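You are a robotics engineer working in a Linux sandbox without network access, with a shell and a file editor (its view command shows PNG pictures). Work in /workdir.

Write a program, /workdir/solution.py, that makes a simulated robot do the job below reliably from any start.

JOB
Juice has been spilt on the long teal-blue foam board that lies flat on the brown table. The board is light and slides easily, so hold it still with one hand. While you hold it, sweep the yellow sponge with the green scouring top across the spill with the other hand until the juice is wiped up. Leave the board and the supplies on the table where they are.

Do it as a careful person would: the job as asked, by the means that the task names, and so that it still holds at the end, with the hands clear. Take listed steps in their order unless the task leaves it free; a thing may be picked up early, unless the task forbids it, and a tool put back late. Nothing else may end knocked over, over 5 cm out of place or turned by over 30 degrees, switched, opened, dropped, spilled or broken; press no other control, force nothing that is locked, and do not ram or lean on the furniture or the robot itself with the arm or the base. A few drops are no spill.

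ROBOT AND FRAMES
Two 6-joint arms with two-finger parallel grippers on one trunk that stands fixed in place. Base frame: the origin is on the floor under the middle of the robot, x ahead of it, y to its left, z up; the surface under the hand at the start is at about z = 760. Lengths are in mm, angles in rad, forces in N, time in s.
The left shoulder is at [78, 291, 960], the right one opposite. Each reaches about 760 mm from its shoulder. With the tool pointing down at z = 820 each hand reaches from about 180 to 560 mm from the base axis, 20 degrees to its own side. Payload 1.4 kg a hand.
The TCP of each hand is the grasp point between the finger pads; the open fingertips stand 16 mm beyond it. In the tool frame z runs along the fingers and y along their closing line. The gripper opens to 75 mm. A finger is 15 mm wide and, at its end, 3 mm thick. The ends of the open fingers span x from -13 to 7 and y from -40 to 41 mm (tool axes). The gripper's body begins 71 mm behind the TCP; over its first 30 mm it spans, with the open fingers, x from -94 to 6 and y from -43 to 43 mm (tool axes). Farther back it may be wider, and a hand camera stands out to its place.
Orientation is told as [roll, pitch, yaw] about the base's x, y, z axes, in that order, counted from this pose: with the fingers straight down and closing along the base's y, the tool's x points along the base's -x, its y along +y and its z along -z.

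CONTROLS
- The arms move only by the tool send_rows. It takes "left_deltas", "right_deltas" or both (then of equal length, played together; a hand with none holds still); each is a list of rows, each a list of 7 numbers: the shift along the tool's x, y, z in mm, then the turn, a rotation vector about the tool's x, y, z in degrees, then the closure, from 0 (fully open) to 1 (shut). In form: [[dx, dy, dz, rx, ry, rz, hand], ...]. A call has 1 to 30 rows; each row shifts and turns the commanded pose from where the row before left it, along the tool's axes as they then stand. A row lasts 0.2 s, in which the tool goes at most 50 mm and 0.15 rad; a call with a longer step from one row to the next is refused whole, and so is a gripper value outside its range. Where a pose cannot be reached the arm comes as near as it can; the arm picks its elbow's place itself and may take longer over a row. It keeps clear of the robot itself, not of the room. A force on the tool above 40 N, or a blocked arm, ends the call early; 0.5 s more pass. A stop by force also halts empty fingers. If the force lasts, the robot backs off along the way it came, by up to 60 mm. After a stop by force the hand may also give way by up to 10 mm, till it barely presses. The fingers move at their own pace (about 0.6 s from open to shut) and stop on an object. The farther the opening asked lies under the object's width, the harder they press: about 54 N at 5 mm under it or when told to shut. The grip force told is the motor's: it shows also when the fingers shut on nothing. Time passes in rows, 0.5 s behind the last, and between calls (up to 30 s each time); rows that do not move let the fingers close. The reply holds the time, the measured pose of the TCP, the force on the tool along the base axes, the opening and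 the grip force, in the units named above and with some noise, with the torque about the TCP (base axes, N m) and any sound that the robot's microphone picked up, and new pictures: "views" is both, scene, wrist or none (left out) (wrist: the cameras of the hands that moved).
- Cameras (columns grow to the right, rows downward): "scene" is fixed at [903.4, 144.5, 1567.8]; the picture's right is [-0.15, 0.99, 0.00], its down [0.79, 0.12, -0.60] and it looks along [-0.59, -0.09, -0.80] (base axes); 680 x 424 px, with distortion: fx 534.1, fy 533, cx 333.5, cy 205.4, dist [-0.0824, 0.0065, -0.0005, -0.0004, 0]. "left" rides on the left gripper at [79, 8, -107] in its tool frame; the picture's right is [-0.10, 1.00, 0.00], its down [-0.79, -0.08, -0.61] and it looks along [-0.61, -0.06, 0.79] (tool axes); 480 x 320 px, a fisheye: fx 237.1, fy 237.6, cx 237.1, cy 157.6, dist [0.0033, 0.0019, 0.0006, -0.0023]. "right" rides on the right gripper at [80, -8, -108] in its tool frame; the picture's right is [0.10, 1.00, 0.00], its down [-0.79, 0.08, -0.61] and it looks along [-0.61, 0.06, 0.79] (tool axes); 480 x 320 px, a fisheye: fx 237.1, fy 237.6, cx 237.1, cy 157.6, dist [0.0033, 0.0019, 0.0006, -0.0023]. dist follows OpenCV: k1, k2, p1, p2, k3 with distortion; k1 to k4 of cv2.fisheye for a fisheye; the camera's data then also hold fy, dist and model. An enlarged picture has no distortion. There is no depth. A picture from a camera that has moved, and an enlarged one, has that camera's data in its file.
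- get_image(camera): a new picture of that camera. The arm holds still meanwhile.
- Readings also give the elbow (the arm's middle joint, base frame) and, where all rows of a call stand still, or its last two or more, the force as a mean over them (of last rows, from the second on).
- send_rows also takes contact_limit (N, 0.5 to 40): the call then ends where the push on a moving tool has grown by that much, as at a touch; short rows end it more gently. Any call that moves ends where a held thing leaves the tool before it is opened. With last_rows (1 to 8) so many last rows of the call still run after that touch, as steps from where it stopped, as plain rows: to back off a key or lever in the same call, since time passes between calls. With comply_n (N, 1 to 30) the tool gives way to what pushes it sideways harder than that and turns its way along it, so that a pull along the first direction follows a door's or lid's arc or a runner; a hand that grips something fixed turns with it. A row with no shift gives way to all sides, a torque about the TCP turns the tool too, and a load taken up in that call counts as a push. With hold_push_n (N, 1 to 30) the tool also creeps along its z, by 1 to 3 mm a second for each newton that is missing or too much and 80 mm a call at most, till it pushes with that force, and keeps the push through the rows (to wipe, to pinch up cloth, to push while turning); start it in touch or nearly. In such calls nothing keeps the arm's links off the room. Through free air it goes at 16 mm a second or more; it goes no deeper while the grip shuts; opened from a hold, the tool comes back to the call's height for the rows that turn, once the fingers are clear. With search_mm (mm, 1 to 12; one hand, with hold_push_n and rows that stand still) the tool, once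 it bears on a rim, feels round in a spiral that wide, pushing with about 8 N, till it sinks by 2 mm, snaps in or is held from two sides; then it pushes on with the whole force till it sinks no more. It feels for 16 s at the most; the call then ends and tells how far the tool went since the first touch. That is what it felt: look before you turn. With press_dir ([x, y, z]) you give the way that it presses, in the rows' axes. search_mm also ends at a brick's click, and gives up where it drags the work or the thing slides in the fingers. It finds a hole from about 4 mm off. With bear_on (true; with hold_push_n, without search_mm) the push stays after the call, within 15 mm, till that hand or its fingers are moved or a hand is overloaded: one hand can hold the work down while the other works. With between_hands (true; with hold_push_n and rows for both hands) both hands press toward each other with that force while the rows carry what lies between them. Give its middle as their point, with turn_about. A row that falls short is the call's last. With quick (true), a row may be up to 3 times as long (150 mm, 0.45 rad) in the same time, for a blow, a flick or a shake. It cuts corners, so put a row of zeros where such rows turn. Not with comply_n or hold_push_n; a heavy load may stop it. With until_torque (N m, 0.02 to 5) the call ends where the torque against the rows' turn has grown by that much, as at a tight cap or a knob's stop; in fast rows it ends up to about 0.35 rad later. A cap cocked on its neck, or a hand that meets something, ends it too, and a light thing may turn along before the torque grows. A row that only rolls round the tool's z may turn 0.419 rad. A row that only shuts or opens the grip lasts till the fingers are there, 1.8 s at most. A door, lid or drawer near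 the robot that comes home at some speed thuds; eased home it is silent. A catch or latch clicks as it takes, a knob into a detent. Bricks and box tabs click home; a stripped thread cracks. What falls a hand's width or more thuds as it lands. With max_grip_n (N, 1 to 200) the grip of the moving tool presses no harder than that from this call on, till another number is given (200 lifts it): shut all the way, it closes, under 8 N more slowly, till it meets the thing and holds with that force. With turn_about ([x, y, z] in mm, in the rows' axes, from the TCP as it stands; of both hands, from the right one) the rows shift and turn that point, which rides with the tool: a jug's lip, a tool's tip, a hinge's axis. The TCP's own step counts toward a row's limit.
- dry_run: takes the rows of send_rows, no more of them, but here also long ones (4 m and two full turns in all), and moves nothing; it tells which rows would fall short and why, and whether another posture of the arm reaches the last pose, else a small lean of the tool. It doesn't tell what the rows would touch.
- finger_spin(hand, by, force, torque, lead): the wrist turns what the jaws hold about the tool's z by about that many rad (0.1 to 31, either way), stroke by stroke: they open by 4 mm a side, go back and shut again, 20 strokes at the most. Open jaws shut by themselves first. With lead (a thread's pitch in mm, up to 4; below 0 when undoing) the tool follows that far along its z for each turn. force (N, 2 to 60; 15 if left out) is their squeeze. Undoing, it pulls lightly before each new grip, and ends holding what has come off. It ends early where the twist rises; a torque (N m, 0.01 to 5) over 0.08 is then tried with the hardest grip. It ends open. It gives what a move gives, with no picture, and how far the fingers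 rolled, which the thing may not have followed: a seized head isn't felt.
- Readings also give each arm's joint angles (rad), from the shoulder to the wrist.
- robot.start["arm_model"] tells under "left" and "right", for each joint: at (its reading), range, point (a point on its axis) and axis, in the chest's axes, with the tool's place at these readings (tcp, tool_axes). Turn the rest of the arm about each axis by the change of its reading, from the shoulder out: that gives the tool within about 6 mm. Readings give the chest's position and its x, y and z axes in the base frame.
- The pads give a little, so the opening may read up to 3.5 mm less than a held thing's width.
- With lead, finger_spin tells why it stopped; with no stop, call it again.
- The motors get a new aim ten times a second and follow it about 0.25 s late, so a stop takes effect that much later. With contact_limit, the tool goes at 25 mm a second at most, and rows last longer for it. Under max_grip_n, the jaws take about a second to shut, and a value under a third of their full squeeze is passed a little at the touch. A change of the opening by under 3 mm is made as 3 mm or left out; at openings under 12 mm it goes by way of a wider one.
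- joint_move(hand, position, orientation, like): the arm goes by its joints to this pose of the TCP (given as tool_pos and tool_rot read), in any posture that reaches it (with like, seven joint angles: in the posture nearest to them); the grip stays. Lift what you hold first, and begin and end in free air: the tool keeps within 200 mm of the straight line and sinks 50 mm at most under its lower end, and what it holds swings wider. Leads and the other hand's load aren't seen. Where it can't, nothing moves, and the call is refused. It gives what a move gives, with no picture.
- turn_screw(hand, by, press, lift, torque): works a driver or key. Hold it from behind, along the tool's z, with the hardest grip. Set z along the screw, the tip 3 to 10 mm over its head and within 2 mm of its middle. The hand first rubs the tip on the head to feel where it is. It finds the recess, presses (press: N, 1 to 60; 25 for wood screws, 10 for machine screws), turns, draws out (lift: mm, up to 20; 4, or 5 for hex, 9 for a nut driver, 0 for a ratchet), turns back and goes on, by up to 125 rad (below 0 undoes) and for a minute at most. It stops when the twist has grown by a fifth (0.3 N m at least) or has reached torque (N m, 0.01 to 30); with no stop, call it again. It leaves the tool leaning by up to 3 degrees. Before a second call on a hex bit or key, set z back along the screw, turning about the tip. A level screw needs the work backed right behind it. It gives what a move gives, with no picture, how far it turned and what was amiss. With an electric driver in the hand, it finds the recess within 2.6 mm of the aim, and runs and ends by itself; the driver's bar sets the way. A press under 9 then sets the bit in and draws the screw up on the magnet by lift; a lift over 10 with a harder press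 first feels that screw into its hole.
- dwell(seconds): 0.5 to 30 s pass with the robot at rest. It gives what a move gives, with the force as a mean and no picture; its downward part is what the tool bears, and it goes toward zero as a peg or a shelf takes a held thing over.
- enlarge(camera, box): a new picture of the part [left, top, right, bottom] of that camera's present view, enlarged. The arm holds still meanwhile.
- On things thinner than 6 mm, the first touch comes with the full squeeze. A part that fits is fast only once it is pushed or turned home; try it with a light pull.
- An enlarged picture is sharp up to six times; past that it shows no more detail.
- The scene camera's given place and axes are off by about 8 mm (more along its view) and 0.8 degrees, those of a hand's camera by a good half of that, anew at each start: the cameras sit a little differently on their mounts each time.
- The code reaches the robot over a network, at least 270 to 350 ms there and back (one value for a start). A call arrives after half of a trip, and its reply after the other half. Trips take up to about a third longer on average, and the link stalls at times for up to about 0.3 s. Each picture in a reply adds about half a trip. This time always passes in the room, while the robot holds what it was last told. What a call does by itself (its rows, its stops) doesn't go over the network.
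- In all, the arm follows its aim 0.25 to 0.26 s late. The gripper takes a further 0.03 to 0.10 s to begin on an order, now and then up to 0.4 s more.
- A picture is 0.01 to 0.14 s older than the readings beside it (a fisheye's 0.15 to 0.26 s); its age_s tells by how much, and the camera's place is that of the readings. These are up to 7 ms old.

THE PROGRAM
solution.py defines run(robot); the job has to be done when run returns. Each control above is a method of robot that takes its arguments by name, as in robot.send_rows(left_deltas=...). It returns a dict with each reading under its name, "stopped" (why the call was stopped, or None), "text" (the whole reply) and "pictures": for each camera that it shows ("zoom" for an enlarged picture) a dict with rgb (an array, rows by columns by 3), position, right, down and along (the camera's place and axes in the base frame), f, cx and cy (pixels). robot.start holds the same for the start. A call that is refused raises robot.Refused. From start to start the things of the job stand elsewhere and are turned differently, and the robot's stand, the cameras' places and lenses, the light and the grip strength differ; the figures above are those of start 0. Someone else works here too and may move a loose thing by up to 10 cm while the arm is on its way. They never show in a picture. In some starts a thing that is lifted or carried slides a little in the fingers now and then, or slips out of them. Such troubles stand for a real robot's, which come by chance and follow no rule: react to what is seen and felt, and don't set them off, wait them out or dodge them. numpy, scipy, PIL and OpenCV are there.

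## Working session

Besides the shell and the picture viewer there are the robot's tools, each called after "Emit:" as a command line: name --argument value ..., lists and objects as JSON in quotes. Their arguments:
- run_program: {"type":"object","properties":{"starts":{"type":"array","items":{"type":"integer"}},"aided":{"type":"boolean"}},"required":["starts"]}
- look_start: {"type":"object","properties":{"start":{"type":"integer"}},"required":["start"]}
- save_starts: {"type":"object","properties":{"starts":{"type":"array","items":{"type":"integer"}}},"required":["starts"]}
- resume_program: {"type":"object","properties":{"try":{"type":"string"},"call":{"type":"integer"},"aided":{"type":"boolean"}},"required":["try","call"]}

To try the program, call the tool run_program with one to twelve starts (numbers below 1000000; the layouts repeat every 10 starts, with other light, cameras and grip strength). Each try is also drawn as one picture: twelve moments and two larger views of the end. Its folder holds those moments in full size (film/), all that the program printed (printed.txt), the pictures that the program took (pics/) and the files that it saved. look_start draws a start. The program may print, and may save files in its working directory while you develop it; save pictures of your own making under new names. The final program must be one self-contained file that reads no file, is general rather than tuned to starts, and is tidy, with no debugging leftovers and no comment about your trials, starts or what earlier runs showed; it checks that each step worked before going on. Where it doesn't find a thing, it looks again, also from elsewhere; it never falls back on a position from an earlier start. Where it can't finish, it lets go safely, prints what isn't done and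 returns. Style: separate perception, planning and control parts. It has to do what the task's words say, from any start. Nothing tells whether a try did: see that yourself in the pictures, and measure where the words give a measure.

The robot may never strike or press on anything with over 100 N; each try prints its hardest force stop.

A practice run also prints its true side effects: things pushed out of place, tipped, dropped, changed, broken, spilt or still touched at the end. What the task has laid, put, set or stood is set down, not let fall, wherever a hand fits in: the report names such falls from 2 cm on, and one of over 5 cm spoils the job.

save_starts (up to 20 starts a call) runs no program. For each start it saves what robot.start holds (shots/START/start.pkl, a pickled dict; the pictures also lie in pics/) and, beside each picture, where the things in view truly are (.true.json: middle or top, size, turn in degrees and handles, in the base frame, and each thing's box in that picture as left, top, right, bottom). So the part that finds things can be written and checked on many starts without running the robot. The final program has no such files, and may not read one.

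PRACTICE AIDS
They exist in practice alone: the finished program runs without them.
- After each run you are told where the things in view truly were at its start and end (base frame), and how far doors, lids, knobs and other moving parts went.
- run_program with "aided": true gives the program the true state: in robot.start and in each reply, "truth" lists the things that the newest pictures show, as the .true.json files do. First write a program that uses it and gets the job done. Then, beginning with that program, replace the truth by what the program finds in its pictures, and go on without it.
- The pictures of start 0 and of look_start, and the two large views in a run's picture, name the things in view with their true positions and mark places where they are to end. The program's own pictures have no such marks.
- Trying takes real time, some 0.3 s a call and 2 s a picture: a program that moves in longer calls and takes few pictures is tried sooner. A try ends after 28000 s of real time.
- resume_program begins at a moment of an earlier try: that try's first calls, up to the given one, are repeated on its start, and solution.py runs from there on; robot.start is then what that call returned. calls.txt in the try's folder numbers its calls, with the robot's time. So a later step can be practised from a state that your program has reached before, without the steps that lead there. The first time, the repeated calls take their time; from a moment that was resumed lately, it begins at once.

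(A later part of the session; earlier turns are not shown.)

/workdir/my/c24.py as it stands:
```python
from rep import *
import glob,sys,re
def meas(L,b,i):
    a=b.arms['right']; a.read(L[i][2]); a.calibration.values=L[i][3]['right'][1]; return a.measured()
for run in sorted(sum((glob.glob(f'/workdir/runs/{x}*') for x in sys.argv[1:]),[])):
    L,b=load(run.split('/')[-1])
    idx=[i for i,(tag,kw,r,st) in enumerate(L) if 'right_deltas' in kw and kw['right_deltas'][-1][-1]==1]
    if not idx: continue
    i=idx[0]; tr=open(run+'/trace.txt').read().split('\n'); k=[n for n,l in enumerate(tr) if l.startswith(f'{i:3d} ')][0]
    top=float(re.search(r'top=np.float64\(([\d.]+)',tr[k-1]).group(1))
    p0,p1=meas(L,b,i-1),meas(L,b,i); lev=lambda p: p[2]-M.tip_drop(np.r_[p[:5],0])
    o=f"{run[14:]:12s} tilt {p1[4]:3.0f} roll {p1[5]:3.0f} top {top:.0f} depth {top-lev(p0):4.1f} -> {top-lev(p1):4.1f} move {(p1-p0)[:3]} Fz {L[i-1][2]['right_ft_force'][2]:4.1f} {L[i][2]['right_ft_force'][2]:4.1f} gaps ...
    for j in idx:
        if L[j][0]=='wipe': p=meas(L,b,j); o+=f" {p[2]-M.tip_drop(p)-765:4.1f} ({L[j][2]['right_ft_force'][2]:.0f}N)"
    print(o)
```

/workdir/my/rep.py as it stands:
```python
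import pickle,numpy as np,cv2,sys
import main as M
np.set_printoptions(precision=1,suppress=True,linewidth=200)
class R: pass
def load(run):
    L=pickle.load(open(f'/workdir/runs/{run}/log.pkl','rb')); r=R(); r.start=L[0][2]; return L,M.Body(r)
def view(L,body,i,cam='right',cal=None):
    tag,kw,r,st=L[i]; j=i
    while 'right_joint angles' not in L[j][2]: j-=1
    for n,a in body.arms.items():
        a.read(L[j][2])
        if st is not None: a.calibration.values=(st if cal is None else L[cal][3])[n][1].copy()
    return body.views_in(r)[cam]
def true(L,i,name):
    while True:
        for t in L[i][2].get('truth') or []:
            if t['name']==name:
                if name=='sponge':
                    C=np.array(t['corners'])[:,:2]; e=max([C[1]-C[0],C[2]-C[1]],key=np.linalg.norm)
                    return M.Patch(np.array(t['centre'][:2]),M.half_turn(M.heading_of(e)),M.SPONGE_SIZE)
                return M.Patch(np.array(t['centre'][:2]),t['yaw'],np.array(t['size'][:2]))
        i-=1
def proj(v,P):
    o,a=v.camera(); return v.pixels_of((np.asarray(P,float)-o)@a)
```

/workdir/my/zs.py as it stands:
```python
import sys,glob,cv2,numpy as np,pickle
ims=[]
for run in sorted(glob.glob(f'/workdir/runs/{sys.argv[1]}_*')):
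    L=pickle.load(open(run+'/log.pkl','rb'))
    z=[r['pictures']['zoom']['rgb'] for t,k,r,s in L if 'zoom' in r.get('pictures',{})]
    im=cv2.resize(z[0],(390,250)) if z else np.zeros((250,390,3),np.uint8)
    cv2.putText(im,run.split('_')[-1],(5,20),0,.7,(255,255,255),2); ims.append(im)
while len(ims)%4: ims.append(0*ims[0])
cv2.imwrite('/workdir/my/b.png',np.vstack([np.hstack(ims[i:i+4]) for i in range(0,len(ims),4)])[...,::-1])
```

Emit:
run_program --starts '[200,201,242,223,204,205,206,207,258,239]' --aided true

```text
start 200: the program ran to its end; ended at 73 s after 23 calls; force stops 0; side effects: none; picture: runs/016_start200/film.png
truly, at the start (base frame, mm): teal foam board middle [371.0, 86.0, 762.0], turned 83.0 degrees; sponge middle [607.0, -74.0, 776.0]; dish soap bottle middle [615.0, 35.0, 889.0], turned 68.0 degrees; dish soap bottle middle [650.0, 155.0, 889.0], turned 70.0 degrees; dish soap bottle middle [625.0, 255.0, 889.0], turned 62.0 degrees; masking tape roll middle [530.0, -475.0, 1039.0], turned 90.0 degrees; paper plate pack middle [350.0, -545.0, 895.0], turned 90.0 degrees; tall brown box middle [540.0, -470.0, 887.0], turned 80.0 degrees
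truly, at the end (base frame, mm): teal foam board middle [372.0, 87.0, 762.0], turned 83.0 degrees; sponge middle [607.0, -69.0, 776.0]; dish soap bottle middle [625.0, 255.0, 889.0], turned 62.0 degrees; dish soap bottle middle [615.0, 35.0, 889.0], turned 68.0 degrees; dish soap bottle middle [650.0, 155.0, 889.0], turned 70.0 degrees; chalk box middle [618.0, 459.0, 950.0], turned 70.0 degrees; dish soap bottle middle [695.0, 325.0, 889.0], turned 65.0 degrees; chalk box middle [625.0, 485.0, 999.0], turned 74.0 degrees; tissue case middle [635.0, 505.0, 842.0], turned 70.0 degrees; staple box middle [625.0, 490.0, 1045.0], turned 74.0 degrees; chalk box middle [652.0, 551.0, 950.0], turned 70.0 degrees; crayon multipack middle [760.0, -5.0, 817.0], turned 84.0 degrees; pencil box middle [732.0, -242.0, 830.0], turned 87.0 degrees
The juice is wiped up and the sponge is back in its place.

start 201: the program ran to its end; ended at 80 s after 22 calls; force stops 0; side effects: none; picture: runs/016_start201/film.png
truly, at the start (base frame, mm): teal foam board middle [320.0, 150.0, 762.0], turned 90.0 degrees; sponge middle [509.0, -257.0, 776.0]; dish soap bottle middle [565.0, 85.0, 889.0], turned 68.0 degrees; tall brown box middle [490.0, -420.0, 887.0], turned 80.0 degrees; masking tape roll middle [480.0, -425.0, 1039.0], turned 90.0 degrees; dish soap bottle middle [600.0, 205.0, 889.0], turned 70.0 degrees; paper plate pack middle [300.0, -495.0, 895.0], turned 90.0 degrees; dish soap bottle middle [575.0, 305.0, 889.0], turned 62.0 degrees; pencil box middle [682.0, -192.0, 830.0], turned 87.0 degrees; pencil box middle [761.0, -196.0, 830.0], turned 87.0 degrees; white card divider middle [750.0, -299.0, 842.0], turned 87.0 degrees; crayon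 multipack middle [710.0, 45.0, 817.0], turned 84.0 degrees; dish soap bottle middle [645.0, 375.0, 889.0], turned 65.0 degrees; lavender stick box right flap middle [582.0, -540.0, 1037.0], turned to 12.0 degrees (shut -88.0, open 60.0)
truly, at the end (base frame, mm): teal foam board middle [321.0, 152.0, 762.0], turned 90.0 degrees; sponge middle [508.0, -260.0, 776.0]; dish soap bottle middle [565.0, 85.0, 889.0], turned 68.0 degrees; dish soap bottle middle [575.0, 305.0, 889.0], turned 62.0 degrees; chalk box middle [568.0, 509.0, 950.0], turned 70.0 degrees; dish soap bottle middle [600.0, 205.0, 889.0], turned 70.0 degrees; dish soap bottle middle [645.0, 375.0, 889.0], turned 65.0 degrees; chalk box middle [575.0, 535.0, 999.0], turned 74.0 degrees; tissue case middle [585.0, 555.0, 842.0], turned 70.0 degrees; staple box middle [575.0, 540.0, 1045.0], turned 74.0 degrees; crayon multipack middle [710.0, 45.0, 817.0], turned 84.0 degrees; chalk box middle [602.0, 601.0, 950.0], turned 70.0 degrees; pencil box middle [682.0, -192.0, 830.0], turned 87.0 degrees
truly, parts that move: lavender stick box right flap turns from -88 (shut) to 60 (open) degrees: 12 at the start, 12 to 12 on the way, 12 at the end
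The juice is wiped up and the sponge is back in its place.

start 242: the program ran to its end; ended at 125 s after 36 calls; force stops 0; side effects: none; picture: runs/016_start242/film.png
truly, at the start (base frame, mm): teal foam board middle [370.0, 200.0, 762.0], turned 90.0 degrees; sponge middle [554.0, -139.0, 776.0]; dish soap bottle middle [615.0, 135.0, 889.0], turned 68.0 degrees; dish soap bottle middle [650.0, 255.0, 889.0], turned 70.0 degrees; dish soap bottle middle [625.0, 355.0, 889.0], turned 62.0 degrees; paper plate pack middle [350.0, -445.0, 895.0], turned 90.0 degrees; masking tape roll middle [530.0, -375.0, 1039.0], turned 90.0 degrees; tall brown box middle [540.0, -370.0, 887.0], turned 80.0 degrees; dish soap bottle middle [695.0, 425.0, 889.0], turned 65.0 degrees
truly, at the end (base frame, mm): teal foam board middle [373.0, 200.0, 762.0], turned 90.0 degrees; sponge middle [556.0, -135.0, 776.0]; dish soap bottle middle [615.0, 135.0, 889.0], turned 68.0 degrees; dish soap bottle middle [625.0, 355.0, 889.0], turned 62.0 degrees; dish soap bottle middle [650.0, 255.0, 889.0], turned 70.0 degrees; chalk box middle [618.0, 559.0, 950.0], turned 70.0 degrees; dish soap bottle middle [695.0, 425.0, 889.0], turned 65.0 degrees; chalk box middle [625.0, 585.0, 999.0], turned 74.0 degrees; tissue case middle [635.0, 605.0, 842.0], turned 70.0 degrees; staple box middle [625.0, 590.0, 1045.0], turned 74.0 degrees; crayon multipack middle [760.0, 95.0, 817.0], turned 84.0 degrees; chalk box middle [652.0, 651.0, 950.0], turned 70.0 degrees; pencil box middle [732.0, -142.0, 830.0], turned 87.0 degrees
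truly, parts that move: lavender stick box right flap turns from -88 (shut) to 60 (open) degrees: 12 at the start, 12 to 12 on the way, 12 at the end
Trying again: the sponge does not lie in its place
The juice is wiped up and the sponge is back in its place.

start 223: the program ran to its end; ended at 108 s after 35 calls; force stops 0; side effects: none; picture: runs/016_start223/film.png
truly, at the start (base frame, mm): teal foam board middle [370.0, 150.0, 762.0], turned 90.0 degrees; sponge middle [523.0, -231.0, 776.0]; dish soap bottle middle [615.0, 85.0, 889.0], turned 68.0 degrees; dish soap bottle middle [650.0, 205.0, 889.0], turned 70.0 degrees; dish soap bottle middle [625.0, 305.0, 889.0], turned 62.0 degrees; paper plate pack middle [350.0, -495.0, 895.0], turned 90.0 degrees; masking tape roll middle [530.0, -425.0, 1039.0], turned 90.0 degrees; tall brown box middle [540.0, -420.0, 887.0], turned 80.0 degrees; dish soap bottle middle [695.0, 375.0, 889.0], turned 65.0 degrees; crayon multipack middle [760.0, 45.0, 817.0], turned 84.0 degrees; chalk box middle [618.0, 509.0, 950.0], turned 70.0 degrees
truly, at the end (base frame, mm): teal foam board middle [372.0, 152.0, 762.0], turned 90.0 degrees; sponge middle [511.0, -234.0, 776.0]; dish soap bottle middle [615.0, 85.0, 889.0], turned 68.0 degrees; dish soap bottle middle [625.0, 305.0, 889.0], turned 62.0 degrees; dish soap bottle middle [650.0, 205.0, 889.0], turned 70.0 degrees; chalk box middle [618.0, 509.0, 950.0], turned 70.0 degrees; dish soap bottle middle [695.0, 375.0, 889.0], turned 65.0 degrees; chalk box middle [625.0, 535.0, 999.0], turned 74.0 degrees; tissue case middle [635.0, 555.0, 842.0], turned 70.0 degrees; staple box middle [625.0, 540.0, 1045.0], turned 74.0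 degrees; chalk box middle [652.0, 601.0, 950.0], turned 70.0 degrees; crayon multipack middle [760.0, 45.0, 817.0], turned 84.0 degrees; pencil box middle [732.0, -192.0, 830.0], turned 87.0 degrees
truly, parts that move: lavender stick box right flap turns from -88 (shut) to 60 (open) degrees: 12 at the start, 12 to 12 on the way, 12 at the end
Trying again: the sponge is not firmly in the fingers
The juice is wiped up and the sponge is back in its place.

start 204: the program ran to its end; ended at 74 s after 22 calls; force stops 0; side effects: none; picture: runs/016_start204/film.png
truly, at the start (base frame, mm): teal foam board middle [370.0, 150.0, 762.0], turned 90.0 degrees; sponge middle [624.0, -29.0, 776.0]; dish soap bottle middle [615.0, 85.0, 889.0], turned 68.0 degrees; dish soap bottle middle [650.0, 205.0, 889.0], turned 70.0 degrees; dish soap bottle middle [625.0, 305.0, 889.0], turned 62.0 degrees; tall brown box middle [540.0, -420.0, 887.0], turned 80.0 degrees; dish soap bottle middle [695.0, 375.0, 889.0], turned 65.0 degrees; masking tape roll middle [530.0, -425.0, 1039.0], turned 90.0 degrees; paper plate pack middle [350.0, -495.0, 895.0], turned 90.0 degrees; chalk box middle [618.0, 509.0, 950.0], turned 70.0 degrees; pencil box middle [732.0, -192.0, 830.0], turned 87.0 degrees; crayon multipack middle [760.0, 45.0, 817.0], turned 84.0 degrees
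truly, at the end (base frame, mm): teal foam board middle [371.0, 152.0, 762.0], turned 90.0 degrees; sponge middle [623.0, -24.0, 776.0]; dish soap bottle middle [615.0, 85.0, 889.0], turned 68.0 degrees; dish soap bottle middle [625.0, 305.0, 889.0], turned 62.0 degrees; dish soap bottle middle [650.0, 205.0, 889.0], turned 70.0 degrees; chalk box middle [618.0, 509.0, 950.0], turned 70.0 degrees; dish soap bottle middle [695.0, 375.0, 889.0], turned 65.0 degrees; chalk box middle [625.0, 535.0, 999.0], turned 74.0 degrees; tissue case middle [635.0, 555.0, 842.0], turned 70.0 degrees; staple box middle [625.0, 540.0, 1045.0], turned 74.0 degrees; crayon multipack middle [760.0, 45.0, 817.0], turned 84.0 degrees; chalk box middle [652.0, 601.0, 950.0], turned 70.0 degrees; pencil box middle [732.0, -192.0, 830.0], turned 87.0 degrees
The juice is wiped up and the sponge is back in its place.

start 205: the program ran to its end; ended at 77 s after 24 calls; force stops 0; side effects: none; picture: runs/016_start205/film.png
truly, at the start (base frame, mm): teal foam board middle [370.0, 100.0, 762.0], turned 90.0 degrees; sponge middle [572.0, -150.0, 776.0]; dish soap bottle middle [615.0, 35.0, 889.0], turned 68.0 degrees; dish soap bottle middle [650.0, 155.0, 889.0], turned 70.0 degrees; dish soap bottle middle [625.0, 255.0, 889.0], turned 62.0 degrees; masking tape roll middle [530.0, -475.0, 1039.0], turned 90.0 degrees; paper plate pack middle [350.0, -545.0, 895.0], turned 90.0 degrees; tall brown box middle [540.0, -470.0, 887.0], turned 80.0 degrees; dish soap bottle middle [695.0, 325.0, 889.0], turned 65.0 degrees
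truly, at the end (base frame, mm): teal foam board middle [371.0, 102.0, 762.0], turned 90.0 degrees; sponge middle [570.0, -149.0, 776.0]; dish soap bottle middle [615.0, 35.0, 889.0], turned 68.0 degrees; dish soap bottle middle [625.0, 255.0, 889.0], turned 62.0 degrees; dish soap bottle middle [650.0, 155.0, 889.0], turned 70.0 degrees; chalk box middle [618.0, 459.0, 950.0], turned 70.0 degrees; dish soap bottle middle [695.0, 325.0, 889.0], turned 65.0 degrees; chalk box middle [625.0, 485.0, 999.0], turned 74.0 degrees; tissue case middle [635.0, 505.0, 842.0], turned 70.0 degrees; staple box middle [625.0, 490.0, 1045.0], turned 74.0 degrees; crayon multipack middle [760.0, -5.0, 817.0], turned 84.0 degrees; chalk box middle [652.0, 551.0, 950.0], turned 70.0 degrees; pencil box middle [732.0, -242.0, 830.0], turned 87.0 degrees
The juice is wiped up and the sponge is back in its place.

start 206: the program ran to its end; ended at 89 s after 25 calls; force stops 0; side effects: none; picture: runs/016_start206/film.png
truly, at the start (base frame, mm): teal foam board middle [311.0, 216.0, 762.0], turned 89.0 degrees; sponge middle [487.0, -205.0, 776.0]; dish soap bottle middle [565.0, 135.0, 889.0], turned 68.0 degrees; tall brown box middle [490.0, -370.0, 887.0], turned 80.0 degrees; masking tape roll middle [480.0, -375.0, 1039.0], turned 90.0 degrees; dish soap bottle middle [600.0, 255.0, 889.0], turned 70.0 degrees; dish soap bottle middle [575.0, 355.0, 889.0], turned 62.0 degrees; paper plate pack middle [300.0, -445.0, 895.0], turned 90.0 degrees; pencil box middle [682.0, -142.0, 830.0], turned 87.0 degrees; dish soap bottle middle [645.0, 425.0, 889.0], turned 65.0 degrees; crayon multipack middle [710.0, 95.0, 817.0], turned 84.0 degrees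; lavender stick box right flap middle [582.0, -490.0, 1037.0], turned to 12.0 degrees (shut -88.0, open 60.0); white card divider middle [750.0, -249.0, 842.0], turned 87.0 degrees; pencil box middle [761.0, -146.0, 830.0], turned 87.0 degrees; chalk box middle [568.0, 559.0, 950.0], turned 70.0 degrees
truly, at the end (base frame, mm): teal foam board middle [313.0, 220.0, 762.0], turned 89.0 degrees; sponge middle [487.0, -205.0, 776.0]; dish soap bottle middle [565.0, 135.0, 889.0], turned 68.0 degrees; dish soap bottle middle [575.0, 355.0, 889.0], turned 62.0 degrees; chalk box middle [568.0, 559.0, 950.0], turned 70.0 degrees; dish soap bottle middle [600.0, 255.0, 889.0], turned 70.0 degrees; dish soap bottle middle [645.0, 425.0, 889.0], turned 65.0 degrees; chalk box middle [575.0, 585.0, 999.0], turned 74.0 degrees; tissue case middle [585.0, 605.0, 842.0], turned 70.0 degrees; staple box middle [575.0, 590.0, 1045.0], turned 74.0 degrees; chalk box middle [602.0, 651.0, 950.0], turned 70.0 degrees; crayon multipack middle [710.0, 95.0, 817.0], turned 84.0 degrees; pencil box middle [682.0, -142.0, 830.0], turned 87.0 degrees
truly, parts that move: lavender stick box right flap turns from -88 (shut) to 60 (open) degrees: 12 at the start, 12 to 12 on the way, 12 at the end
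The juice is wiped up and the sponge is back in its place.

start 207: the program ran to its end; ended at 75 s after 24 calls; force stops 0; side effects: none; picture: runs/016_start207/film.png
truly, at the start (base frame, mm): teal foam board middle [370.0, 150.0, 762.0], turned 90.0 degrees; sponge middle [497.0, -220.0, 776.0]; masking tape roll middle [530.0, -425.0, 1039.0], turned 90.0 degrees; dish soap bottle middle [615.0, 85.0, 889.0], turned 68.0 degrees; paper plate pack middle [350.0, -495.0, 895.0], turned 90.0 degrees; tall brown box middle [540.0, -420.0, 887.0], turned 80.0 degrees; dish soap bottle middle [650.0, 205.0, 889.0], turned 70.0 degrees; dish soap bottle middle [625.0, 305.0, 889.0], turned 62.0 degrees
truly, at the end (base frame, mm): teal foam board middle [371.0, 150.0, 762.0], turned 90.0 degrees; sponge middle [500.0, -222.0, 776.0]; dish soap bottle middle [615.0, 85.0, 889.0], turned 68.0 degrees; dish soap bottle middle [625.0, 305.0, 889.0], turned 62.0 degrees; dish soap bottle middle [650.0, 205.0, 889.0], turned 70.0 degrees; chalk box middle [618.0, 509.0, 950.0], turned 70.0 degrees; dish soap bottle middle [695.0, 375.0, 889.0], turned 65.0 degrees; chalk box middle [625.0, 535.0, 999.0], turned 74.0 degrees; tissue case middle [635.0, 555.0, 842.0], turned 70.0 degrees; staple box middle [625.0, 540.0, 1045.0], turned 74.0 degrees; crayon multipack middle [760.0, 45.0, 817.0], turned 84.0 degrees; chalk box middle [652.0, 601.0, 950.0], turned 70.0 degrees; pencil box middle [732.0, -192.0, 830.0], turned 87.0 degrees
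truly, parts that move: lavender stick box right flap turns from -88 (shut) to 60 (open) degrees: 12 at the start, 12 to 12 on the way, 12 at the end
The juice is wiped up and the sponge is back in its place.

start 258: the program ran to its end; ended at 71 s after 23 calls; force stops 0; side effects: none; picture: runs/016_start258/film.png
truly, at the start (base frame, mm): teal foam board middle [370.0, 150.0, 762.0], turned 90.0 degrees; sponge middle [568.0, -98.0, 776.0]; dish soap bottle middle [615.0, 85.0, 889.0], turned 68.0 degrees; dish soap bottle middle [625.0, 305.0, 889.0], turned 62.0 degrees; dish soap bottle middle [650.0, 205.0, 889.0], turned 70.0 degrees; paper plate pack middle [350.0, -495.0, 895.0], turned 90.0 degrees; masking tape roll middle [530.0, -425.0, 1039.0], turned 90.0 degrees
truly, at the end (base frame, mm): teal foam board middle [371.0, 150.0, 762.0], turned 90.0 degrees; sponge middle [571.0, -105.0, 776.0]; dish soap bottle middle [615.0, 85.0, 889.0], turned 68.0 degrees; dish soap bottle middle [625.0, 305.0, 889.0], turned 62.0 degrees; dish soap bottle middle [650.0, 205.0, 889.0], turned 70.0 degrees; chalk box middle [618.0, 509.0, 950.0], turned 70.0 degrees; dish soap bottle middle [695.0, 375.0, 889.0], turned 65.0 degrees; chalk box middle [625.0, 535.0, 999.0], turned 74.0 degrees; tissue case middle [635.0, 555.0, 842.0], turned 70.0 degrees; staple box middle [625.0, 540.0, 1045.0], turned 74.0 degrees; crayon multipack middle [760.0, 45.0, 817.0], turned 84.0 degrees; chalk box middle [652.0, 601.0, 950.0], turned 70.0 degrees; pencil box middle [732.0, -192.0, 830.0], turned 87.0 degrees
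The juice is wiped up and the sponge is back in its place.

start 239: the program ran to its end; ended at 73 s after 23 calls; force stops 0; side effects: none; picture: runs/016_start239/film.png
truly, at the start (base frame, mm): teal foam board middle [420.0, 100.0, 762.0], turned 90.0 degrees; sponge middle [650.0, -76.0, 776.0]; dish soap bottle middle [675.0, 255.0, 889.0], turned 62.0 degrees; dish soap bottle middle [665.0, 35.0, 889.0], turned 68.0 degrees; dish soap bottle middle [700.0, 155.0, 889.0], turned 70.0 degrees; chalk box middle [668.0, 459.0, 950.0], turned 70.0 degrees; paper plate pack middle [400.0, -545.0, 895.0], turned 90.0 degrees; dish soap bottle middle [745.0, 325.0, 889.0], turned 65.0 degrees; masking tape roll middle [580.0, -475.0, 1039.0], turned 90.0 degrees; chalk box middle [675.0, 485.0, 999.0], turned 74.0 degrees; tall brown box middle [590.0, -470.0, 887.0], turned 80.0 degrees
truly, at the end (base frame, mm): teal foam board middle [422.0, 100.0, 762.0], turned 90.0 degrees; sponge middle [647.0, -74.0, 776.0]; dish soap bottle middle [675.0, 255.0, 889.0], turned 62.0 degrees; dish soap bottle middle [665.0, 35.0, 889.0], turned 68.0 degrees; dish soap bottle middle [700.0, 155.0, 889.0], turned 70.0 degrees; chalk box middle [668.0, 459.0, 950.0], turned 70.0 degrees; dish soap bottle middle [745.0, 325.0, 889.0], turned 65.0 degrees; tissue case middle [685.0, 505.0, 842.0], turned 70.0 degrees; chalk box middle [675.0, 485.0, 999.0], turned 74.0 degrees; staple box middle [675.0, 490.0, 1045.0], turned 74.0 degrees; chalk box middle [702.0, 551.0, 950.0], turned 70.0 degrees; crayon multipack middle [810.0, -5.0, 817.0], turned 84.0 degrees; pencil box middle [782.0, -242.0, 830.0], turned 87.0 degrees
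The juice is wiped up and the sponge is back in its place.
```

```bash
cd /workdir; export OMP_NUM_THREADS=1; python3 my/zs.py 016; (cd my; python3 c24.py 016); grep -h "plan_trip" runs/016_*/trace.txt | cut -c1-130; for s in 242 223; do echo == $s; sed -n '/look_for_sponge/,$p' runs/016_start$s/trace.txt | sed 's/np.float64//g; s/size=(\[93., 63.\]), //' | cut -c1-215; done
```

```text
016_start200 tilt  43 roll  13 top 798 depth 24.2 -> 23.7 move [1.8 2.4 0.5] Fz  2.4  2.0 gaps 35 33 | wipe tips 13.1 (0N)  1.6 (14N) 10.2 (2N)
016_start201 tilt  43 roll   1 top 793 depth 20.3 -> 18.6 move [5.3 1.2 1.6] Fz  1.1  1.8 gaps 34 29 | wipe tips 16.0 (1N) 13.2 (6N) 16.1 (1N)
016_start204 tilt  39 roll  13 top 795 depth 24.0 -> 23.2 move [2.1 2.  0.7] Fz -0.1  2.2 gaps 34 32 | wipe tips  9.9 (1N)  6.7 (6N) 10.1 (2N)
016_start205 tilt  30 roll  -5 top 795 depth 22.7 -> 23.3 move [ 1.7  0.  -0.6] Fz  2.2  2.1 gaps 38 35 | wipe tips 10.8 (2N)  2.7 (10N)  8.0 (2N)
016_start206 tilt  30 roll  -9 top 792 depth 26.8 -> 28.4 move [-1.5 -1.  -1.6] Fz  2.3  2.2 gaps 38 36 | wipe tips  5.1 (1N) -1.2 (8N)  4.6 (1N)
016_start207 tilt  30 roll  -9 top 792 depth 25.3 -> 25.7 move [ 2.1 -0.3 -0.4] Fz  1.9  1.7 gaps 38 37 | wipe tips  6.4 (2N)  1.0 (7N)  5.7 (2N)
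016_start223 tilt  30 roll -13 top 793 depth 21.9 -> 20.8 move [-1.5 -1.2  1. ] Fz  2.3  2.5 gaps 33 14 | wipe tips 16.4 (2N)  7.1 (8N) 14.9 (3N)
016_start239 tilt  43 roll   5 top 792 depth 23.2 -> 20.5 move [4.2 0.2 2.7] Fz  1.7  0.4 gaps 34 30 | wipe tips  9.9 (2N)  7.0 (6N)  9.8 (-1N)
016_start242 tilt  35 roll  14 top 793 depth 24.0 -> 20.1 move [5.9 2.4 3.8] Fz  1.2  2.9 gaps 33 30 | wipe tips 13.4 (3N) 11.5 (5N) 13.2 (2N)
016_start258 tilt  31 roll -13 top 793 depth 23.0 -> 22.5 move [3.4 0.8 0.6] Fz  2.5  3.2 gaps 36 33 | wipe tips 12.2 (1N)  8.7 (6N) 10.8 (3N)
      plan_trip (0.8s) -> Plan(take=Grip(flip=0.0, tilt=42, behind=22.5, roll=13, skew=0, upright=True, depth=21.5), wipe_heading=
      plan_trip (0.6s) -> Plan(take=Grip(flip=0.0, tilt=42, behind=22.5, roll=0, skew=-11, upright=False, depth=21.5), wipe_headin
      plan_trip (0.8s) -> Plan(take=Grip(flip=0.0, tilt=38, behind=21.5, roll=13, skew=6, upright=False, depth=21.5), wipe_heading
      plan_trip (1.1s) -> Plan(take=Grip(flip=0.0, tilt=30, behind=7.5, roll=-5, skew=-11, upright=True, depth=21.5), wipe_heading
      plan_trip (0.7s) -> Plan(take=Grip(flip=0.0, tilt=30, behind=7.5, roll=-9, skew=-6, upright=True, depth=21.5), wipe_heading=
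      plan_trip (0.4s) -> Plan(take=Grip(flip=0.0, tilt=30, behind=7.5, roll=-9, skew=-11, upright=True, depth=21.5), wipe_heading
      plan_trip (0.7s) -> Plan(take=Grip(flip=0.0, tilt=30, behind=7.5, roll=-13, skew=11, upright=False, depth=21.5), wipe_headin
      plan_trip (0.6s) -> Plan(take=Grip(flip=0.0, tilt=30, behind=7.5, roll=-13, skew=-11, upright=False, depth=21.5), wipe_headi
      plan_trip (0.8s) -> Plan(take=Grip(flip=0.0, tilt=42, behind=22.5, roll=5, skew=11, upright=False, depth=21.5), wipe_heading
      plan_trip (0.4s) -> Plan(take=Grip(flip=0.0, tilt=34, behind=8.5, roll=13, skew=0, upright=False, depth=21.5), wipe_heading=
      plan_trip (0.6s) -> Plan(take=Grip(flip=0.0, tilt=24, behind=6.0, roll=13, skew=0, upright=False, depth=21.5), wipe_heading=
      plan_trip (0.5s) -> Plan(take=Grip(flip=0.0, tilt=30, behind=7.5, roll=-13, skew=-11, upright=True, depth=21.5), wipe_headin
== 242
  5   14.3 take_sponge/plan_for_sponge/look_for_sponge r n13 goal[ 374.1 -135.9 1015.    -2.1   25.     0. ] meas[ 372.6 -135.7 1014.7   -1.8   25.1    0. ] F[3.7 3.6 2.7] gap 75.0 gf 0.0 hold 15 
      find_sponge (0.0s) -> (Sponge(centre=([ 557.6, -143.1]), heading=(-41.471536478153546), top=(790.3655233389035)), np.True_)
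      plan_trip (0.4s) -> Plan(take=Grip(flip=0.0, tilt=34, behind=8.5, roll=13, skew=0, upright=False, depth=21.5), wipe_heading=(45.64836683876304), leave=Grip(flip=0.0, tilt=34, behind=8.5, roll=13, skew=0, uprig
  6   18.4 take_sponge                  r n12 goal[ 503.9 -117.3  853.9  -41.5   34.    13. ] meas[ 504.7 -117.4  852.6  -41.9   33.5   12.9] F[-8.  -4.6  0.9] gap 75.0 gf 0.0 hold 15 
  7   19.9 take_sponge/line_up          r n 3 goal[ 503.9 -117.3  853.9  -41.5   34.    13. ] meas[ 504.7 -117.4  852.6  -41.9   33.5   12.9] F[-3.9 -2.1  0.4] gap 75.0 gf 0.1 hold 15 
      find_sponge (0.1s) -> (Sponge(centre=([ 556.6, -142.8]), heading=(-41.70117747475536), top=(792.7674670684622)), np.True_)
  8   22.4 take_sponge/line_up          r n 6 goal[ 524.4 -126.   824.3  -41.7   34.    13. ] meas[ 523.8 -125.5  824.8  -41.8   34.4   12.9] F[-4.4 -0.8 -0.2] gap 75.0 gf 0.1 hold 15 
      find_sponge (0.1s) -> (Sponge(centre=([ 556.8, -142.3]), heading=(-41.3381687847804), top=(792.8604626941164)), np.True_)
  9   24.6 take_sponge/line_up          r n 5 goal[ 535.3 -130.3  808.4  -41.3   34.    13. ] meas[ 536.1 -130.8  809.2  -41.3   33.7   13. ] F[-4.6 -1.3  1.1] gap 75.0 gf 0.1 hold 15 
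      find_sponge (0.1s) -> (Sponge(centre=([ 556.9, -142.2]), heading=(-41.52899056086938), top=(792.9911541132172)), np.True_)
 10   26.8 take_sponge/close_on_sponge/line_up r n 5 goal[ 550.5 -136.5  786.   -41.5   34.    13. ] meas[ 549.5 -137.5  786.2  -41.5   34.1   13.2] F[-4.9 -1.2  1.2] gap 75.0 gf 0.1 hold 15 
      find_sponge (0.1s) -> (Sponge(centre=([ 556.9, -141.6]), heading=(-41.50409606039514), top=(793.0497364817874)), np.True_)
 11   31.9 take_sponge/close_on_sponge  r n 3 goal[ 549.5 -137.5  786.2  -41.5   34.1   13.2] meas[ 555.4 -135.1  790.1  -41.4   34.5   14. ] F[0.2 0.9 2.9] gap 33.3 gf 8.6 hold 15 
 12   37.7 wipe/carry                   r n24 goal[421.    1.5 811.   45.6  34.    0. ] meas[420.4   0.3 808.2  45.6  33.6  -0.2] F[ 3.3  3.  -1.9] gap 30.4 gf 8.8 hold 15 
 13   44.7 wipe                         r n30 goal[421.    1.5 774.   45.6  30.    0. ] meas[434.3  25.3 796.2  46.7  36.    1.1] F[0.4 3.  2.9] gap 30.6 gf 9.8 hold 15 
 14   51.6 wipe                         r n30 goal[421.    1.5 774.   45.6  30.    0. ] meas[409.8  25.8 794.8  47.   35.8   1.9] F[-4.9 -1.9  4.9] gap 30.6 gf 9.4 hold 15 
 15   58.1 wipe                         r n28 goal[421.    1.5 774.   45.6  30.    0. ] meas[434.5  24.4 796.1  46.9  35.9   1.1] F[4.1 5.7 1.5] gap 30.6 gf 9.7 hold 15 
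 16   63.8 return_sponge/carry          r n23 goal[ 550.5 -136.   810.1  -41.5   34.    13. ] meas[ 551.8 -138.2  809.3  -41.    33.8   12.7] F[-6.5 -2.4  1.5] gap 30.4 gf 8.3 hold 15 
 17   65.6 return_sponge                r n 4 goal[ 550.5 -136.   784.1  -41.5   34.    13. ] meas[ 552.8 -137.9  790.5  -41.2   34.4   13.4] F[-0.9  0.1  5.9] gap 30.6 gf 9.4 hold 15 
 18   70.0 return_sponge                r n15 goal[ 506.7 -118.8  857.7  -41.2   34.4   13.4] meas[ 506.8 -119.4  856.   -40.9   34.1   12.9] F[ 3.1  0.7 -0.9] gap 74.6 gf 0.1 hold 15 
      find_sponge (0.2s) -> (None, False)
 19   72.7 let_go                       r n 7 goal[ 505.8 -119.   857.4  -40.9   34.1   12.9] meas[ 504.4 -120.7  855.4  -40.7   33.9   12.1] F[-3.6 -2.5 -2.6] gap 74.6 gf 0.0 hold 15 
 20   76.5 take_sponge/plan_for_sponge/look_for_sponge r n14 goal[ 382.5 -134.5 1015.    -2.3   25.     0. ] meas[ 384.7 -135.7 1017.8   -2.    25.4    0. ] F[ 0.4 -0.2 -0.9] gap 74.6 gf 0.0 hold 15 
      find_sponge (0.0s) -> (None, False)
 21   78.9 take_sponge/plan_for_sponge/look_for_sponge r n 5 goal[ 345.5 -124.2 1015.     1.4   25.     0. ] meas[ 345.7 -121.6 1014.5    1.3   24.9    0.4] F[3.1 1.7 2.6] gap 74.6 gf 0.1 hold 15 
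      find_sponge (0.0s) -> (None, False)
 22   81.7 take_sponge/plan_for_sponge/look_for_sponge r n 7 goal[ 357.8 -228.3  965.   -14.5   25.     0. ] meas[ 357.  -232.8  967.2  -14.6   24.9   -0.6] F[2.8 0.5 1.7] gap 74.6 gf 0.0 hold 15 
      find_sponge (0.0s) -> (Sponge(centre=([ 394. , -113.3]), heading=(-86.39724733215682), top=(789.8444990293393)), False)
 23   86.4 take_sponge/plan_for_sponge/look_for_sponge r n17 goal[ 279.9 -245.5 1015.    49.2   25.     0. ] meas[ 279.7 -243.2 1012.6   49.1   25.2   -0.1] F[1.2 1.6 0.9] gap 74.6 gf 0.1 hold 15 
      find_sponge (0.1s) -> (Sponge(centre=([ 376.5, -124.9]), heading=(4.401123788381412), top=(792.712617152135)), np.True_)
      plan_trip (0.6s) -> Plan(take=Grip(flip=0.0, tilt=24, behind=6.0, roll=13, skew=0, upright=False, depth=21.5), wipe_heading=0.0, leave=Grip(flip=0.0, tilt=24, behind=6.0, roll=13, skew=0, upright=False, depth=
 24   91.1 take_sponge                  r n12 goal[ 339.6 -144.1  856.5    4.4   24.    13. ] meas[ 340.9 -145.3  856.3    4.7   23.8   13.1] F[ 5.6  2.1 -1.3] gap 74.6 gf 0.0 hold 15 
 25   92.6 take_sponge/line_up          r n 3 goal[ 339.6 -144.1  856.5    4.4   24.    13. ] meas[ 340.7 -144.9  856.3    4.8   23.8   13. ] F[ 4.4  0.7 -0.2] gap 74.6 gf 0.0 hold 15 
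      find_sponge (0.1s) -> (Sponge(centre=([ 373.9, -130.6]), heading=(4.5431599960888605), top=(796.1050502413718)), np.True_)
 26   95.0 take_sponge/line_up          r n 6 goal[ 351.  -141.4  827.9    4.5   24.    13. ] meas[ 347.8 -142.5  826.3    4.2   23.6   12.8] F[-0.3 -0.8  1.1] gap 74.6 gf 0.1 hold 15 
      find_sponge (0.1s) -> (Sponge(centre=([ 374.5, -131.6]), heading=(4.568457487699874), top=(795.2254677429626)), np.True_)
 27   96.9 take_sponge/line_up          r n 4 goal[ 358.7 -138.1  811.     4.6   24.    13. ] meas[ 360.5 -138.7  811.2    4.5   24.2   13.2] F[-1.2 -0.1  0.4] gap 74.6 gf 0.1 hold 15 
      find_sponge (0.1s) -> (Sponge(centre=([ 375.3, -131.8]), heading=(4.673720668039735), top=(795.1510519281331)), np.True_)
 28   99.2 take_sponge/close_on_sponge/line_up r n 5 goal[ 369.3 -132.3  788.4    4.7   24.    13. ] meas[ 368.6 -132.8  788.5    4.7   23.9   13. ] F[-2.7 -2.   2.5] gap 74.6 gf 0.2 hold 15 
      find_sponge (0.1s) -> (Sponge(centre=([ 374.5, -130.1]), heading=(5.055201956941218), top=(795.0231483641471)), np.True_)
 29  104.4 take_sponge/close_on_sponge  r n 3 goal[ 368.6 -132.8  788.5    4.7   23.9   13. ] meas[ 370.7 -131.5  789.1    4.9   24.1   13. ] F[-1.9 -1.5  1.2] gap 34.9 gf 8.5 hold 15 
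 30  108.6 return_sponge/carry          r n15 goal[ 552.4 -137.6  807.2  -41.5   24.    13. ] meas[ 552.1 -135.6  809.1  -41.5   23.9   13.1] F[-8.7 -3.6  1.4] gap 32.0 gf 8.4 hold 15 
 31  110.3 return_sponge                r n 4 goal[ 552.4 -137.6  781.2  -41.5   24.    13. ] meas[ 553.2 -135.   789.   -41.4   24.5   13.6] F[-1.4  0.6  4. ] gap 32.1 gf 9.4 hold 15 
 32  114.5 return_sponge                r n15 goal[ 517.7 -126.2  858.2  -41.4   24.5   13.6] meas[ 516.2 -124.5  857.   -41.    24.2   13.9] F[ 5.   1.9 -0.3] gap 75.0 gf 0.0 hold 15 
      find_sponge (0.1s) -> (Sponge(centre=([ 558.9, -136.5]), heading=(-41.22566612507387), top=(792.9519518437941)), np.True_)
 33  120.4 inspect                      r n23 goal[379.5  57.1 905.   48.2  10.    0. ] meas[379.1  59.7 906.7  48.3  10.1  -0.3] F[-2.2 -2.8 -0.9] gap 75.0 gf 0.0 hold 15 
      find_fingertips (0.0s) -> None
      find_board (0.2s) -> Patch(centre=([365.1, 199.1]), heading=(89.95392530780643), size=([599.9, 219.4]))
      find_spill (0.0s) -> None
 36  124.9 clear_hands/lift_hands       l n 8 goal[371.9 376.2 905.   -0.2   0.1   0.2] meas[369.3 375.3 884.8  -0.3   0.1   0.2] F[-0.6 -0.2 -1.5] gap 75.0 gf 0.0 hold None 
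 36  124.9 clear_hands/lift_hands       r n 8 goal[375.9  57.4 907.1  48.7   9.3  -0.1] meas[375.9  57.4 907.1  48.7   9.3  -0.1] F[-2.6 -2.7 -0.9] gap 75.0 gf 0.1 hold None 
== 223
  5   13.9 take_sponge/plan_for_sponge/look_for_sponge r n15 goal[ 355.5 -251.8 1015.     9.2   25.     0. ] meas[ 358.3 -247.8 1016.     9.3   25.2    0.1] F[3.2 1.2 1.9] gap 75.1 gf 0.1 hold 15 
      find_sponge (0.0s) -> (Sponge(centre=([ 531.4, -239.8]), heading=(-54.78251057226678), top=(791.6955674042601)), np.True_)
      plan_trip (0.7s) -> Plan(take=Grip(flip=0.0, tilt=30, behind=7.5, roll=-13, skew=11, upright=False, depth=21.5), wipe_heading=(42.20559424417787), leave=Grip(flip=0.0, tilt=30, behind=7.5, roll=-13, skew=11, u
  6   18.7 take_sponge                  r n14 goal[ 508.2 -193.   855.4  -43.8   30.   -13. ] meas[ 504.4 -194.   853.1  -43.8   29.7  -13.2] F[-11.6  -6.5  -0.3] gap 75.1 gf 0.0 hold 15 
  7   20.1 take_sponge/line_up          r n 3 goal[ 508.2 -193.   855.4  -43.8   30.   -13. ] meas[ 504.9 -193.8  853.6  -43.8   29.7  -13.1] F[-5.9 -4.6 -0.3] gap 75.1 gf 0.1 hold 15 
      find_sponge (0.1s) -> (Sponge(centre=([ 519.9, -228.6]), heading=(-55.56305023826853), top=(793.6511130848004)), np.True_)
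  8   22.1 take_sponge/line_up          r n 5 goal[ 505.6 -200.1  825.3  -44.6   30.   -13. ] meas[ 506.  -199.7  825.1  -44.6   29.8  -13. ] F[-1.   1.7  1.2] gap 75.1 gf 0.1 hold 15 
      find_sponge (0.1s) -> (Sponge(centre=([ 519.3, -231. ]), heading=(-55.672524656267), top=(793.1299440471875)), np.True_)
  9   23.7 take_sponge/line_up          r n 3 goal[ 505.1 -202.4  824.8  -44.7   30.   -13. ] meas[ 501.4 -205.   818.8  -44.6   29.8  -13.9] F[ 3.9  2.6 -1.1] gap 75.1 gf 0.1 hold 15 
      find_sponge (0.1s) -> (Sponge(centre=([ 519.9, -231.6]), heading=(-55.620170273214015), top=(793.5820713989926)), np.True_)
 10   25.3 take_sponge/line_up          r n 3 goal[ 505.6 -203.1  825.3  -44.6   30.   -13. ] meas[ 508.3 -202.6  831.8  -44.7   30.6  -12.3] F[-1.1  0.  -1.7] gap 75.1 gf 0.1 hold 15 
      find_sponge (0.1s) -> (Sponge(centre=([ 520. , -230.8]), heading=(-55.81187610329836), top=(794.2947513848553)), np.True_)
 11   27.3 take_sponge/line_up          r n 5 goal[ 510.  -211.5  810.   -44.8   30.   -13. ] meas[ 507.9 -211.6  806.1  -44.6   29.8  -13.5] F[-4.5 -1.1  0.8] gap 75.1 gf 0.0 hold 15 
      find_sponge (0.1s) -> (Sponge(centre=([ 518.6, -230.8]), heading=(-55.89867596611237), top=(792.3980267910978)), np.True_)
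 12   29.3 take_sponge/close_on_sponge/line_up r n 5 goal[ 514.4 -224.6  785.6  -44.9   30.   -13. ] meas[ 516.4 -223.3  788.7  -45.2   30.2  -12.5] F[-1.3  0.4  2.3] gap 75.1 gf 0.0 hold 15 
      find_sponge (0.1s) -> (Sponge(centre=([ 516.2, -231.9]), heading=(-55.609884029530896), top=(793.2451987683104)), np.True_)
 13   34.2 take_sponge/close_on_sponge  r n 3 goal[ 516.4 -223.3  788.7  -45.2   30.2  -12.5] meas[ 514.9 -224.5  789.8  -44.6   30.   -13.3] F[-4.5 -0.6  2.5] gap 32.6 gf 8.8 hold 15 
 14   40.0 wipe/carry                   r n24 goal[422.2 -35.9 810.5  42.2  30.    0. ] meas[426.  -38.7 812.6  41.6  30.3  -1.1] F[-2.1 -2.5  1.4] gap 14.4 gf 9.5 hold 15 
 15   41.8 let_go                       r n 5 goal[426.  -38.7 789.5  41.6  30.3  -1.1] meas[430.2 -34.7 801.5  41.7  32.   -1. ] F[-0.7 -1.2  7.6] gap 14.4 gf 8.8 hold 15 
 16   45.2 let_go                       r n11 goal[407.  -54.2 850.   41.7  32.   -1. ] meas[406.  -52.5 849.4  42.2  32.2  -0.5] F[ 3.8  3.7 -1. ] gap 75.1 gf 0.0 hold 15 
 17   47.7 take_sponge/plan_for_sponge/look_for_sponge r n 8 goal[ 345.   -61.1 1015.    15.5   12.     0. ] meas[ 347.7  -62.5 1010.8   15.9   11.7   -0.2] F[-3.  -2.2 -2.4] gap 75.1 gf 0.1 hold 15 
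      find_sponge (0.0s) -> (Sponge(centre=([456.4, -46.8]), heading=(28.10363768607928), top=(801.2981267038241)), np.True_)
      plan_trip (0.6s) -> Plan(take=Grip(flip=0.0, tilt=30, behind=7.5, roll=-13, skew=-11, upright=False, depth=21.5), wipe_heading=(42.20559424417787), leave=Grip(flip=0.0, tilt=30, behind=7.5, roll=-13, skew=11, 
 18   50.6 take_sponge                  r n 6 goal[405.1 -47.  865.   17.1  30.  -13. ] meas[402.2 -47.6 863.8  16.9  29.6 -13. ] F[-4.1 -6.  -0.3] gap 75.1 gf 0.1 hold 15 
 19   52.0 take_sponge/line_up          r n 3 goal[405.1 -47.  865.   17.1  30.  -13. ] meas[402.2 -47.6 863.8  16.9  29.6 -13. ] F[-1.8 -3.4 -0.2] gap 75.1 gf 0.0 hold 15 
      find_sponge (0.2s) -> (Sponge(centre=([446.9, -42.7]), heading=(27.571600506625458), top=(803.1970503995177)), np.True_)
 20   54.4 take_sponge/line_up          r n 6 goal[415.8 -44.1 834.9  16.6  30.  -13. ] meas[419.6 -40.2 841.2  16.5  31.3 -12.6] F[-0.7 -0.7  0.9] gap 75.1 gf 0.0 hold 15 
      find_sponge (0.3s) -> (Sponge(centre=([446.8, -44.4]), heading=(27.13278176736614), top=(802.3505655199682)), np.True_)
 21   56.1 take_sponge/line_up          r n 3 goal[415.7 -45.6 834.   16.1  30.  -13. ] meas[410.9 -48.7 830.4  16.4  29.1 -13.6] F[-0.3  1.1  1.5] gap 75.1 gf 0.1 hold 15 
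      find_sponge (0.1s) -> (Sponge(centre=([446.6, -44.4]), heading=(27.079710725955962), top=(801.6477909686159)), np.True_)
 22   58.0 take_sponge/line_up          r n 4 goal[425.6 -46.6 817.3  16.1  30.  -13. ] meas[428.3 -45.5 818.4  15.8  30.5 -12.8] F[-2.5 -2.2  0.6] gap 75.1 gf 0.0 hold 15 
      find_sponge (0.2s) -> (Sponge(centre=([448.2, -44. ]), heading=(27.85757661415795), top=(800.3558561218761)), np.True_)
 23   60.1 take_sponge/close_on_sponge/line_up r n 5 goal[441.6 -47.5 793.5  16.9  30.  -13. ] meas[443.3 -46.2 795.8  16.8  30.2 -12.8] F[-2.2 -2.6  0.8] gap 75.1 gf 0.1 hold 15 
      find_sponge (0.4s) -> (Sponge(centre=([447.4, -44.2]), heading=(26.41492626347491), top=(799.712764644123)), np.True_)
 24   65.2 take_sponge/close_on_sponge  r n 3 goal[443.3 -46.2 795.8  16.8  30.2 -12.8] meas[446.6 -44.2 797.8  16.8  30.8 -12.8] F[-1.8 -1.2  1.6] gap 32.9 gf 8.2 hold 15 
 25   67.6 wipe/carry                   r n 8 goal[422.2 -35.9 812.1  42.2  30.    0. ] meas[421.4 -36.  814.   42.1  30.1  -0.2] F[-0.1  0.7 -0.9] gap 29.6 gf 8.5 hold 15 
 26   74.5 wipe                         r n30 goal[422.2 -35.9 775.1  42.2  26.    0. ] meas[417.2 -15.3 798.8  42.6  33.3  -0.2] F[5.6 2.9 2.2] gap 30.0 gf 9.3 hold 15 
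 27   81.2 wipe                         r n30 goal[422.2 -35.9 775.1  42.2  26.    0. ] meas[421.7  11.1 790.4  41.7  25.3  -1.1] F[-3.3 -4.5  8. ] gap 30.0 gf 11.4 hold 15 
 28   86.0 wipe                         r n20 goal[422.2 -35.9 775.1  42.2  26.    0. ] meas[434.6 -10.9 798.1  43.8  32.6   1.4] F[5.2 5.7 2.6] gap 30.0 gf 9.5 hold 15 
 29   91.7 return_sponge/carry          r n23 goal[ 511.9 -225.7  811.3  -44.6   30.   -13. ] meas[ 508.7 -227.4  811.2  -44.6   29.4  -13.4] F[-0.8  0.5 -0.2] gap 29.6 gf 8.6 hold 15 
 30   93.3 return_sponge                r n 4 goal[ 511.9 -225.7  785.3  -44.6   30.   -13. ] meas[ 508.6 -227.6  791.2  -44.8   29.6  -13.2] F[2.9 1.7 4.2] gap 30.0 gf 9.6 hold 15 
 31   97.5 return_sponge                r n15 goal[ 491.9 -189.1  857.8  -44.8   29.6  -13.2] meas[ 489.4 -189.   856.1  -44.7   29.1  -13.5] F[ 0.9 -0.2 -1.2] gap 75.1 gf 0.0 hold 15 
      find_sponge (0.1s) -> (Sponge(centre=([ 509.6, -232.7]), heading=(-37.44746479444857), top=(793.1627504129121)), np.True_)
 32  103.4 inspect                      r n23 goal[378.1  17.3 905.   44.9  10.    0. ] meas[374.7  16.9 904.2  44.8   9.7   0. ] F[-5.2 -5.7 -1.7] gap 75.1 gf 0.1 hold 15 
      find_fingertips (0.0s) -> None
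      find_board (0.2s) -> Patch(centre=([360.6, 166.8]), heading=(91.21650387023486), size=([599.7, 220.1]))
      find_spill (0.0s) -> None
 35  107.5 clear_hands/lift_hands       l n 9 goal[367.9 340.6 905.   -0.3  -0.1   0.5] meas[367.6 340.5 883.9  -0.1   0.7   0.3] F[-0.7  0.1 -2.8] gap 75.1 gf 0.1 hold None 
 35  107.5 clear_hands/lift_hands       r n 9 goal[365.9  23.  906.3  45.7   9.4   0.8] meas[365.9  23.  906.3  45.7   9.4   0.8] F[-4.2 -6.  -1.5] gap 75.1 gf 0.0 hold None 
```

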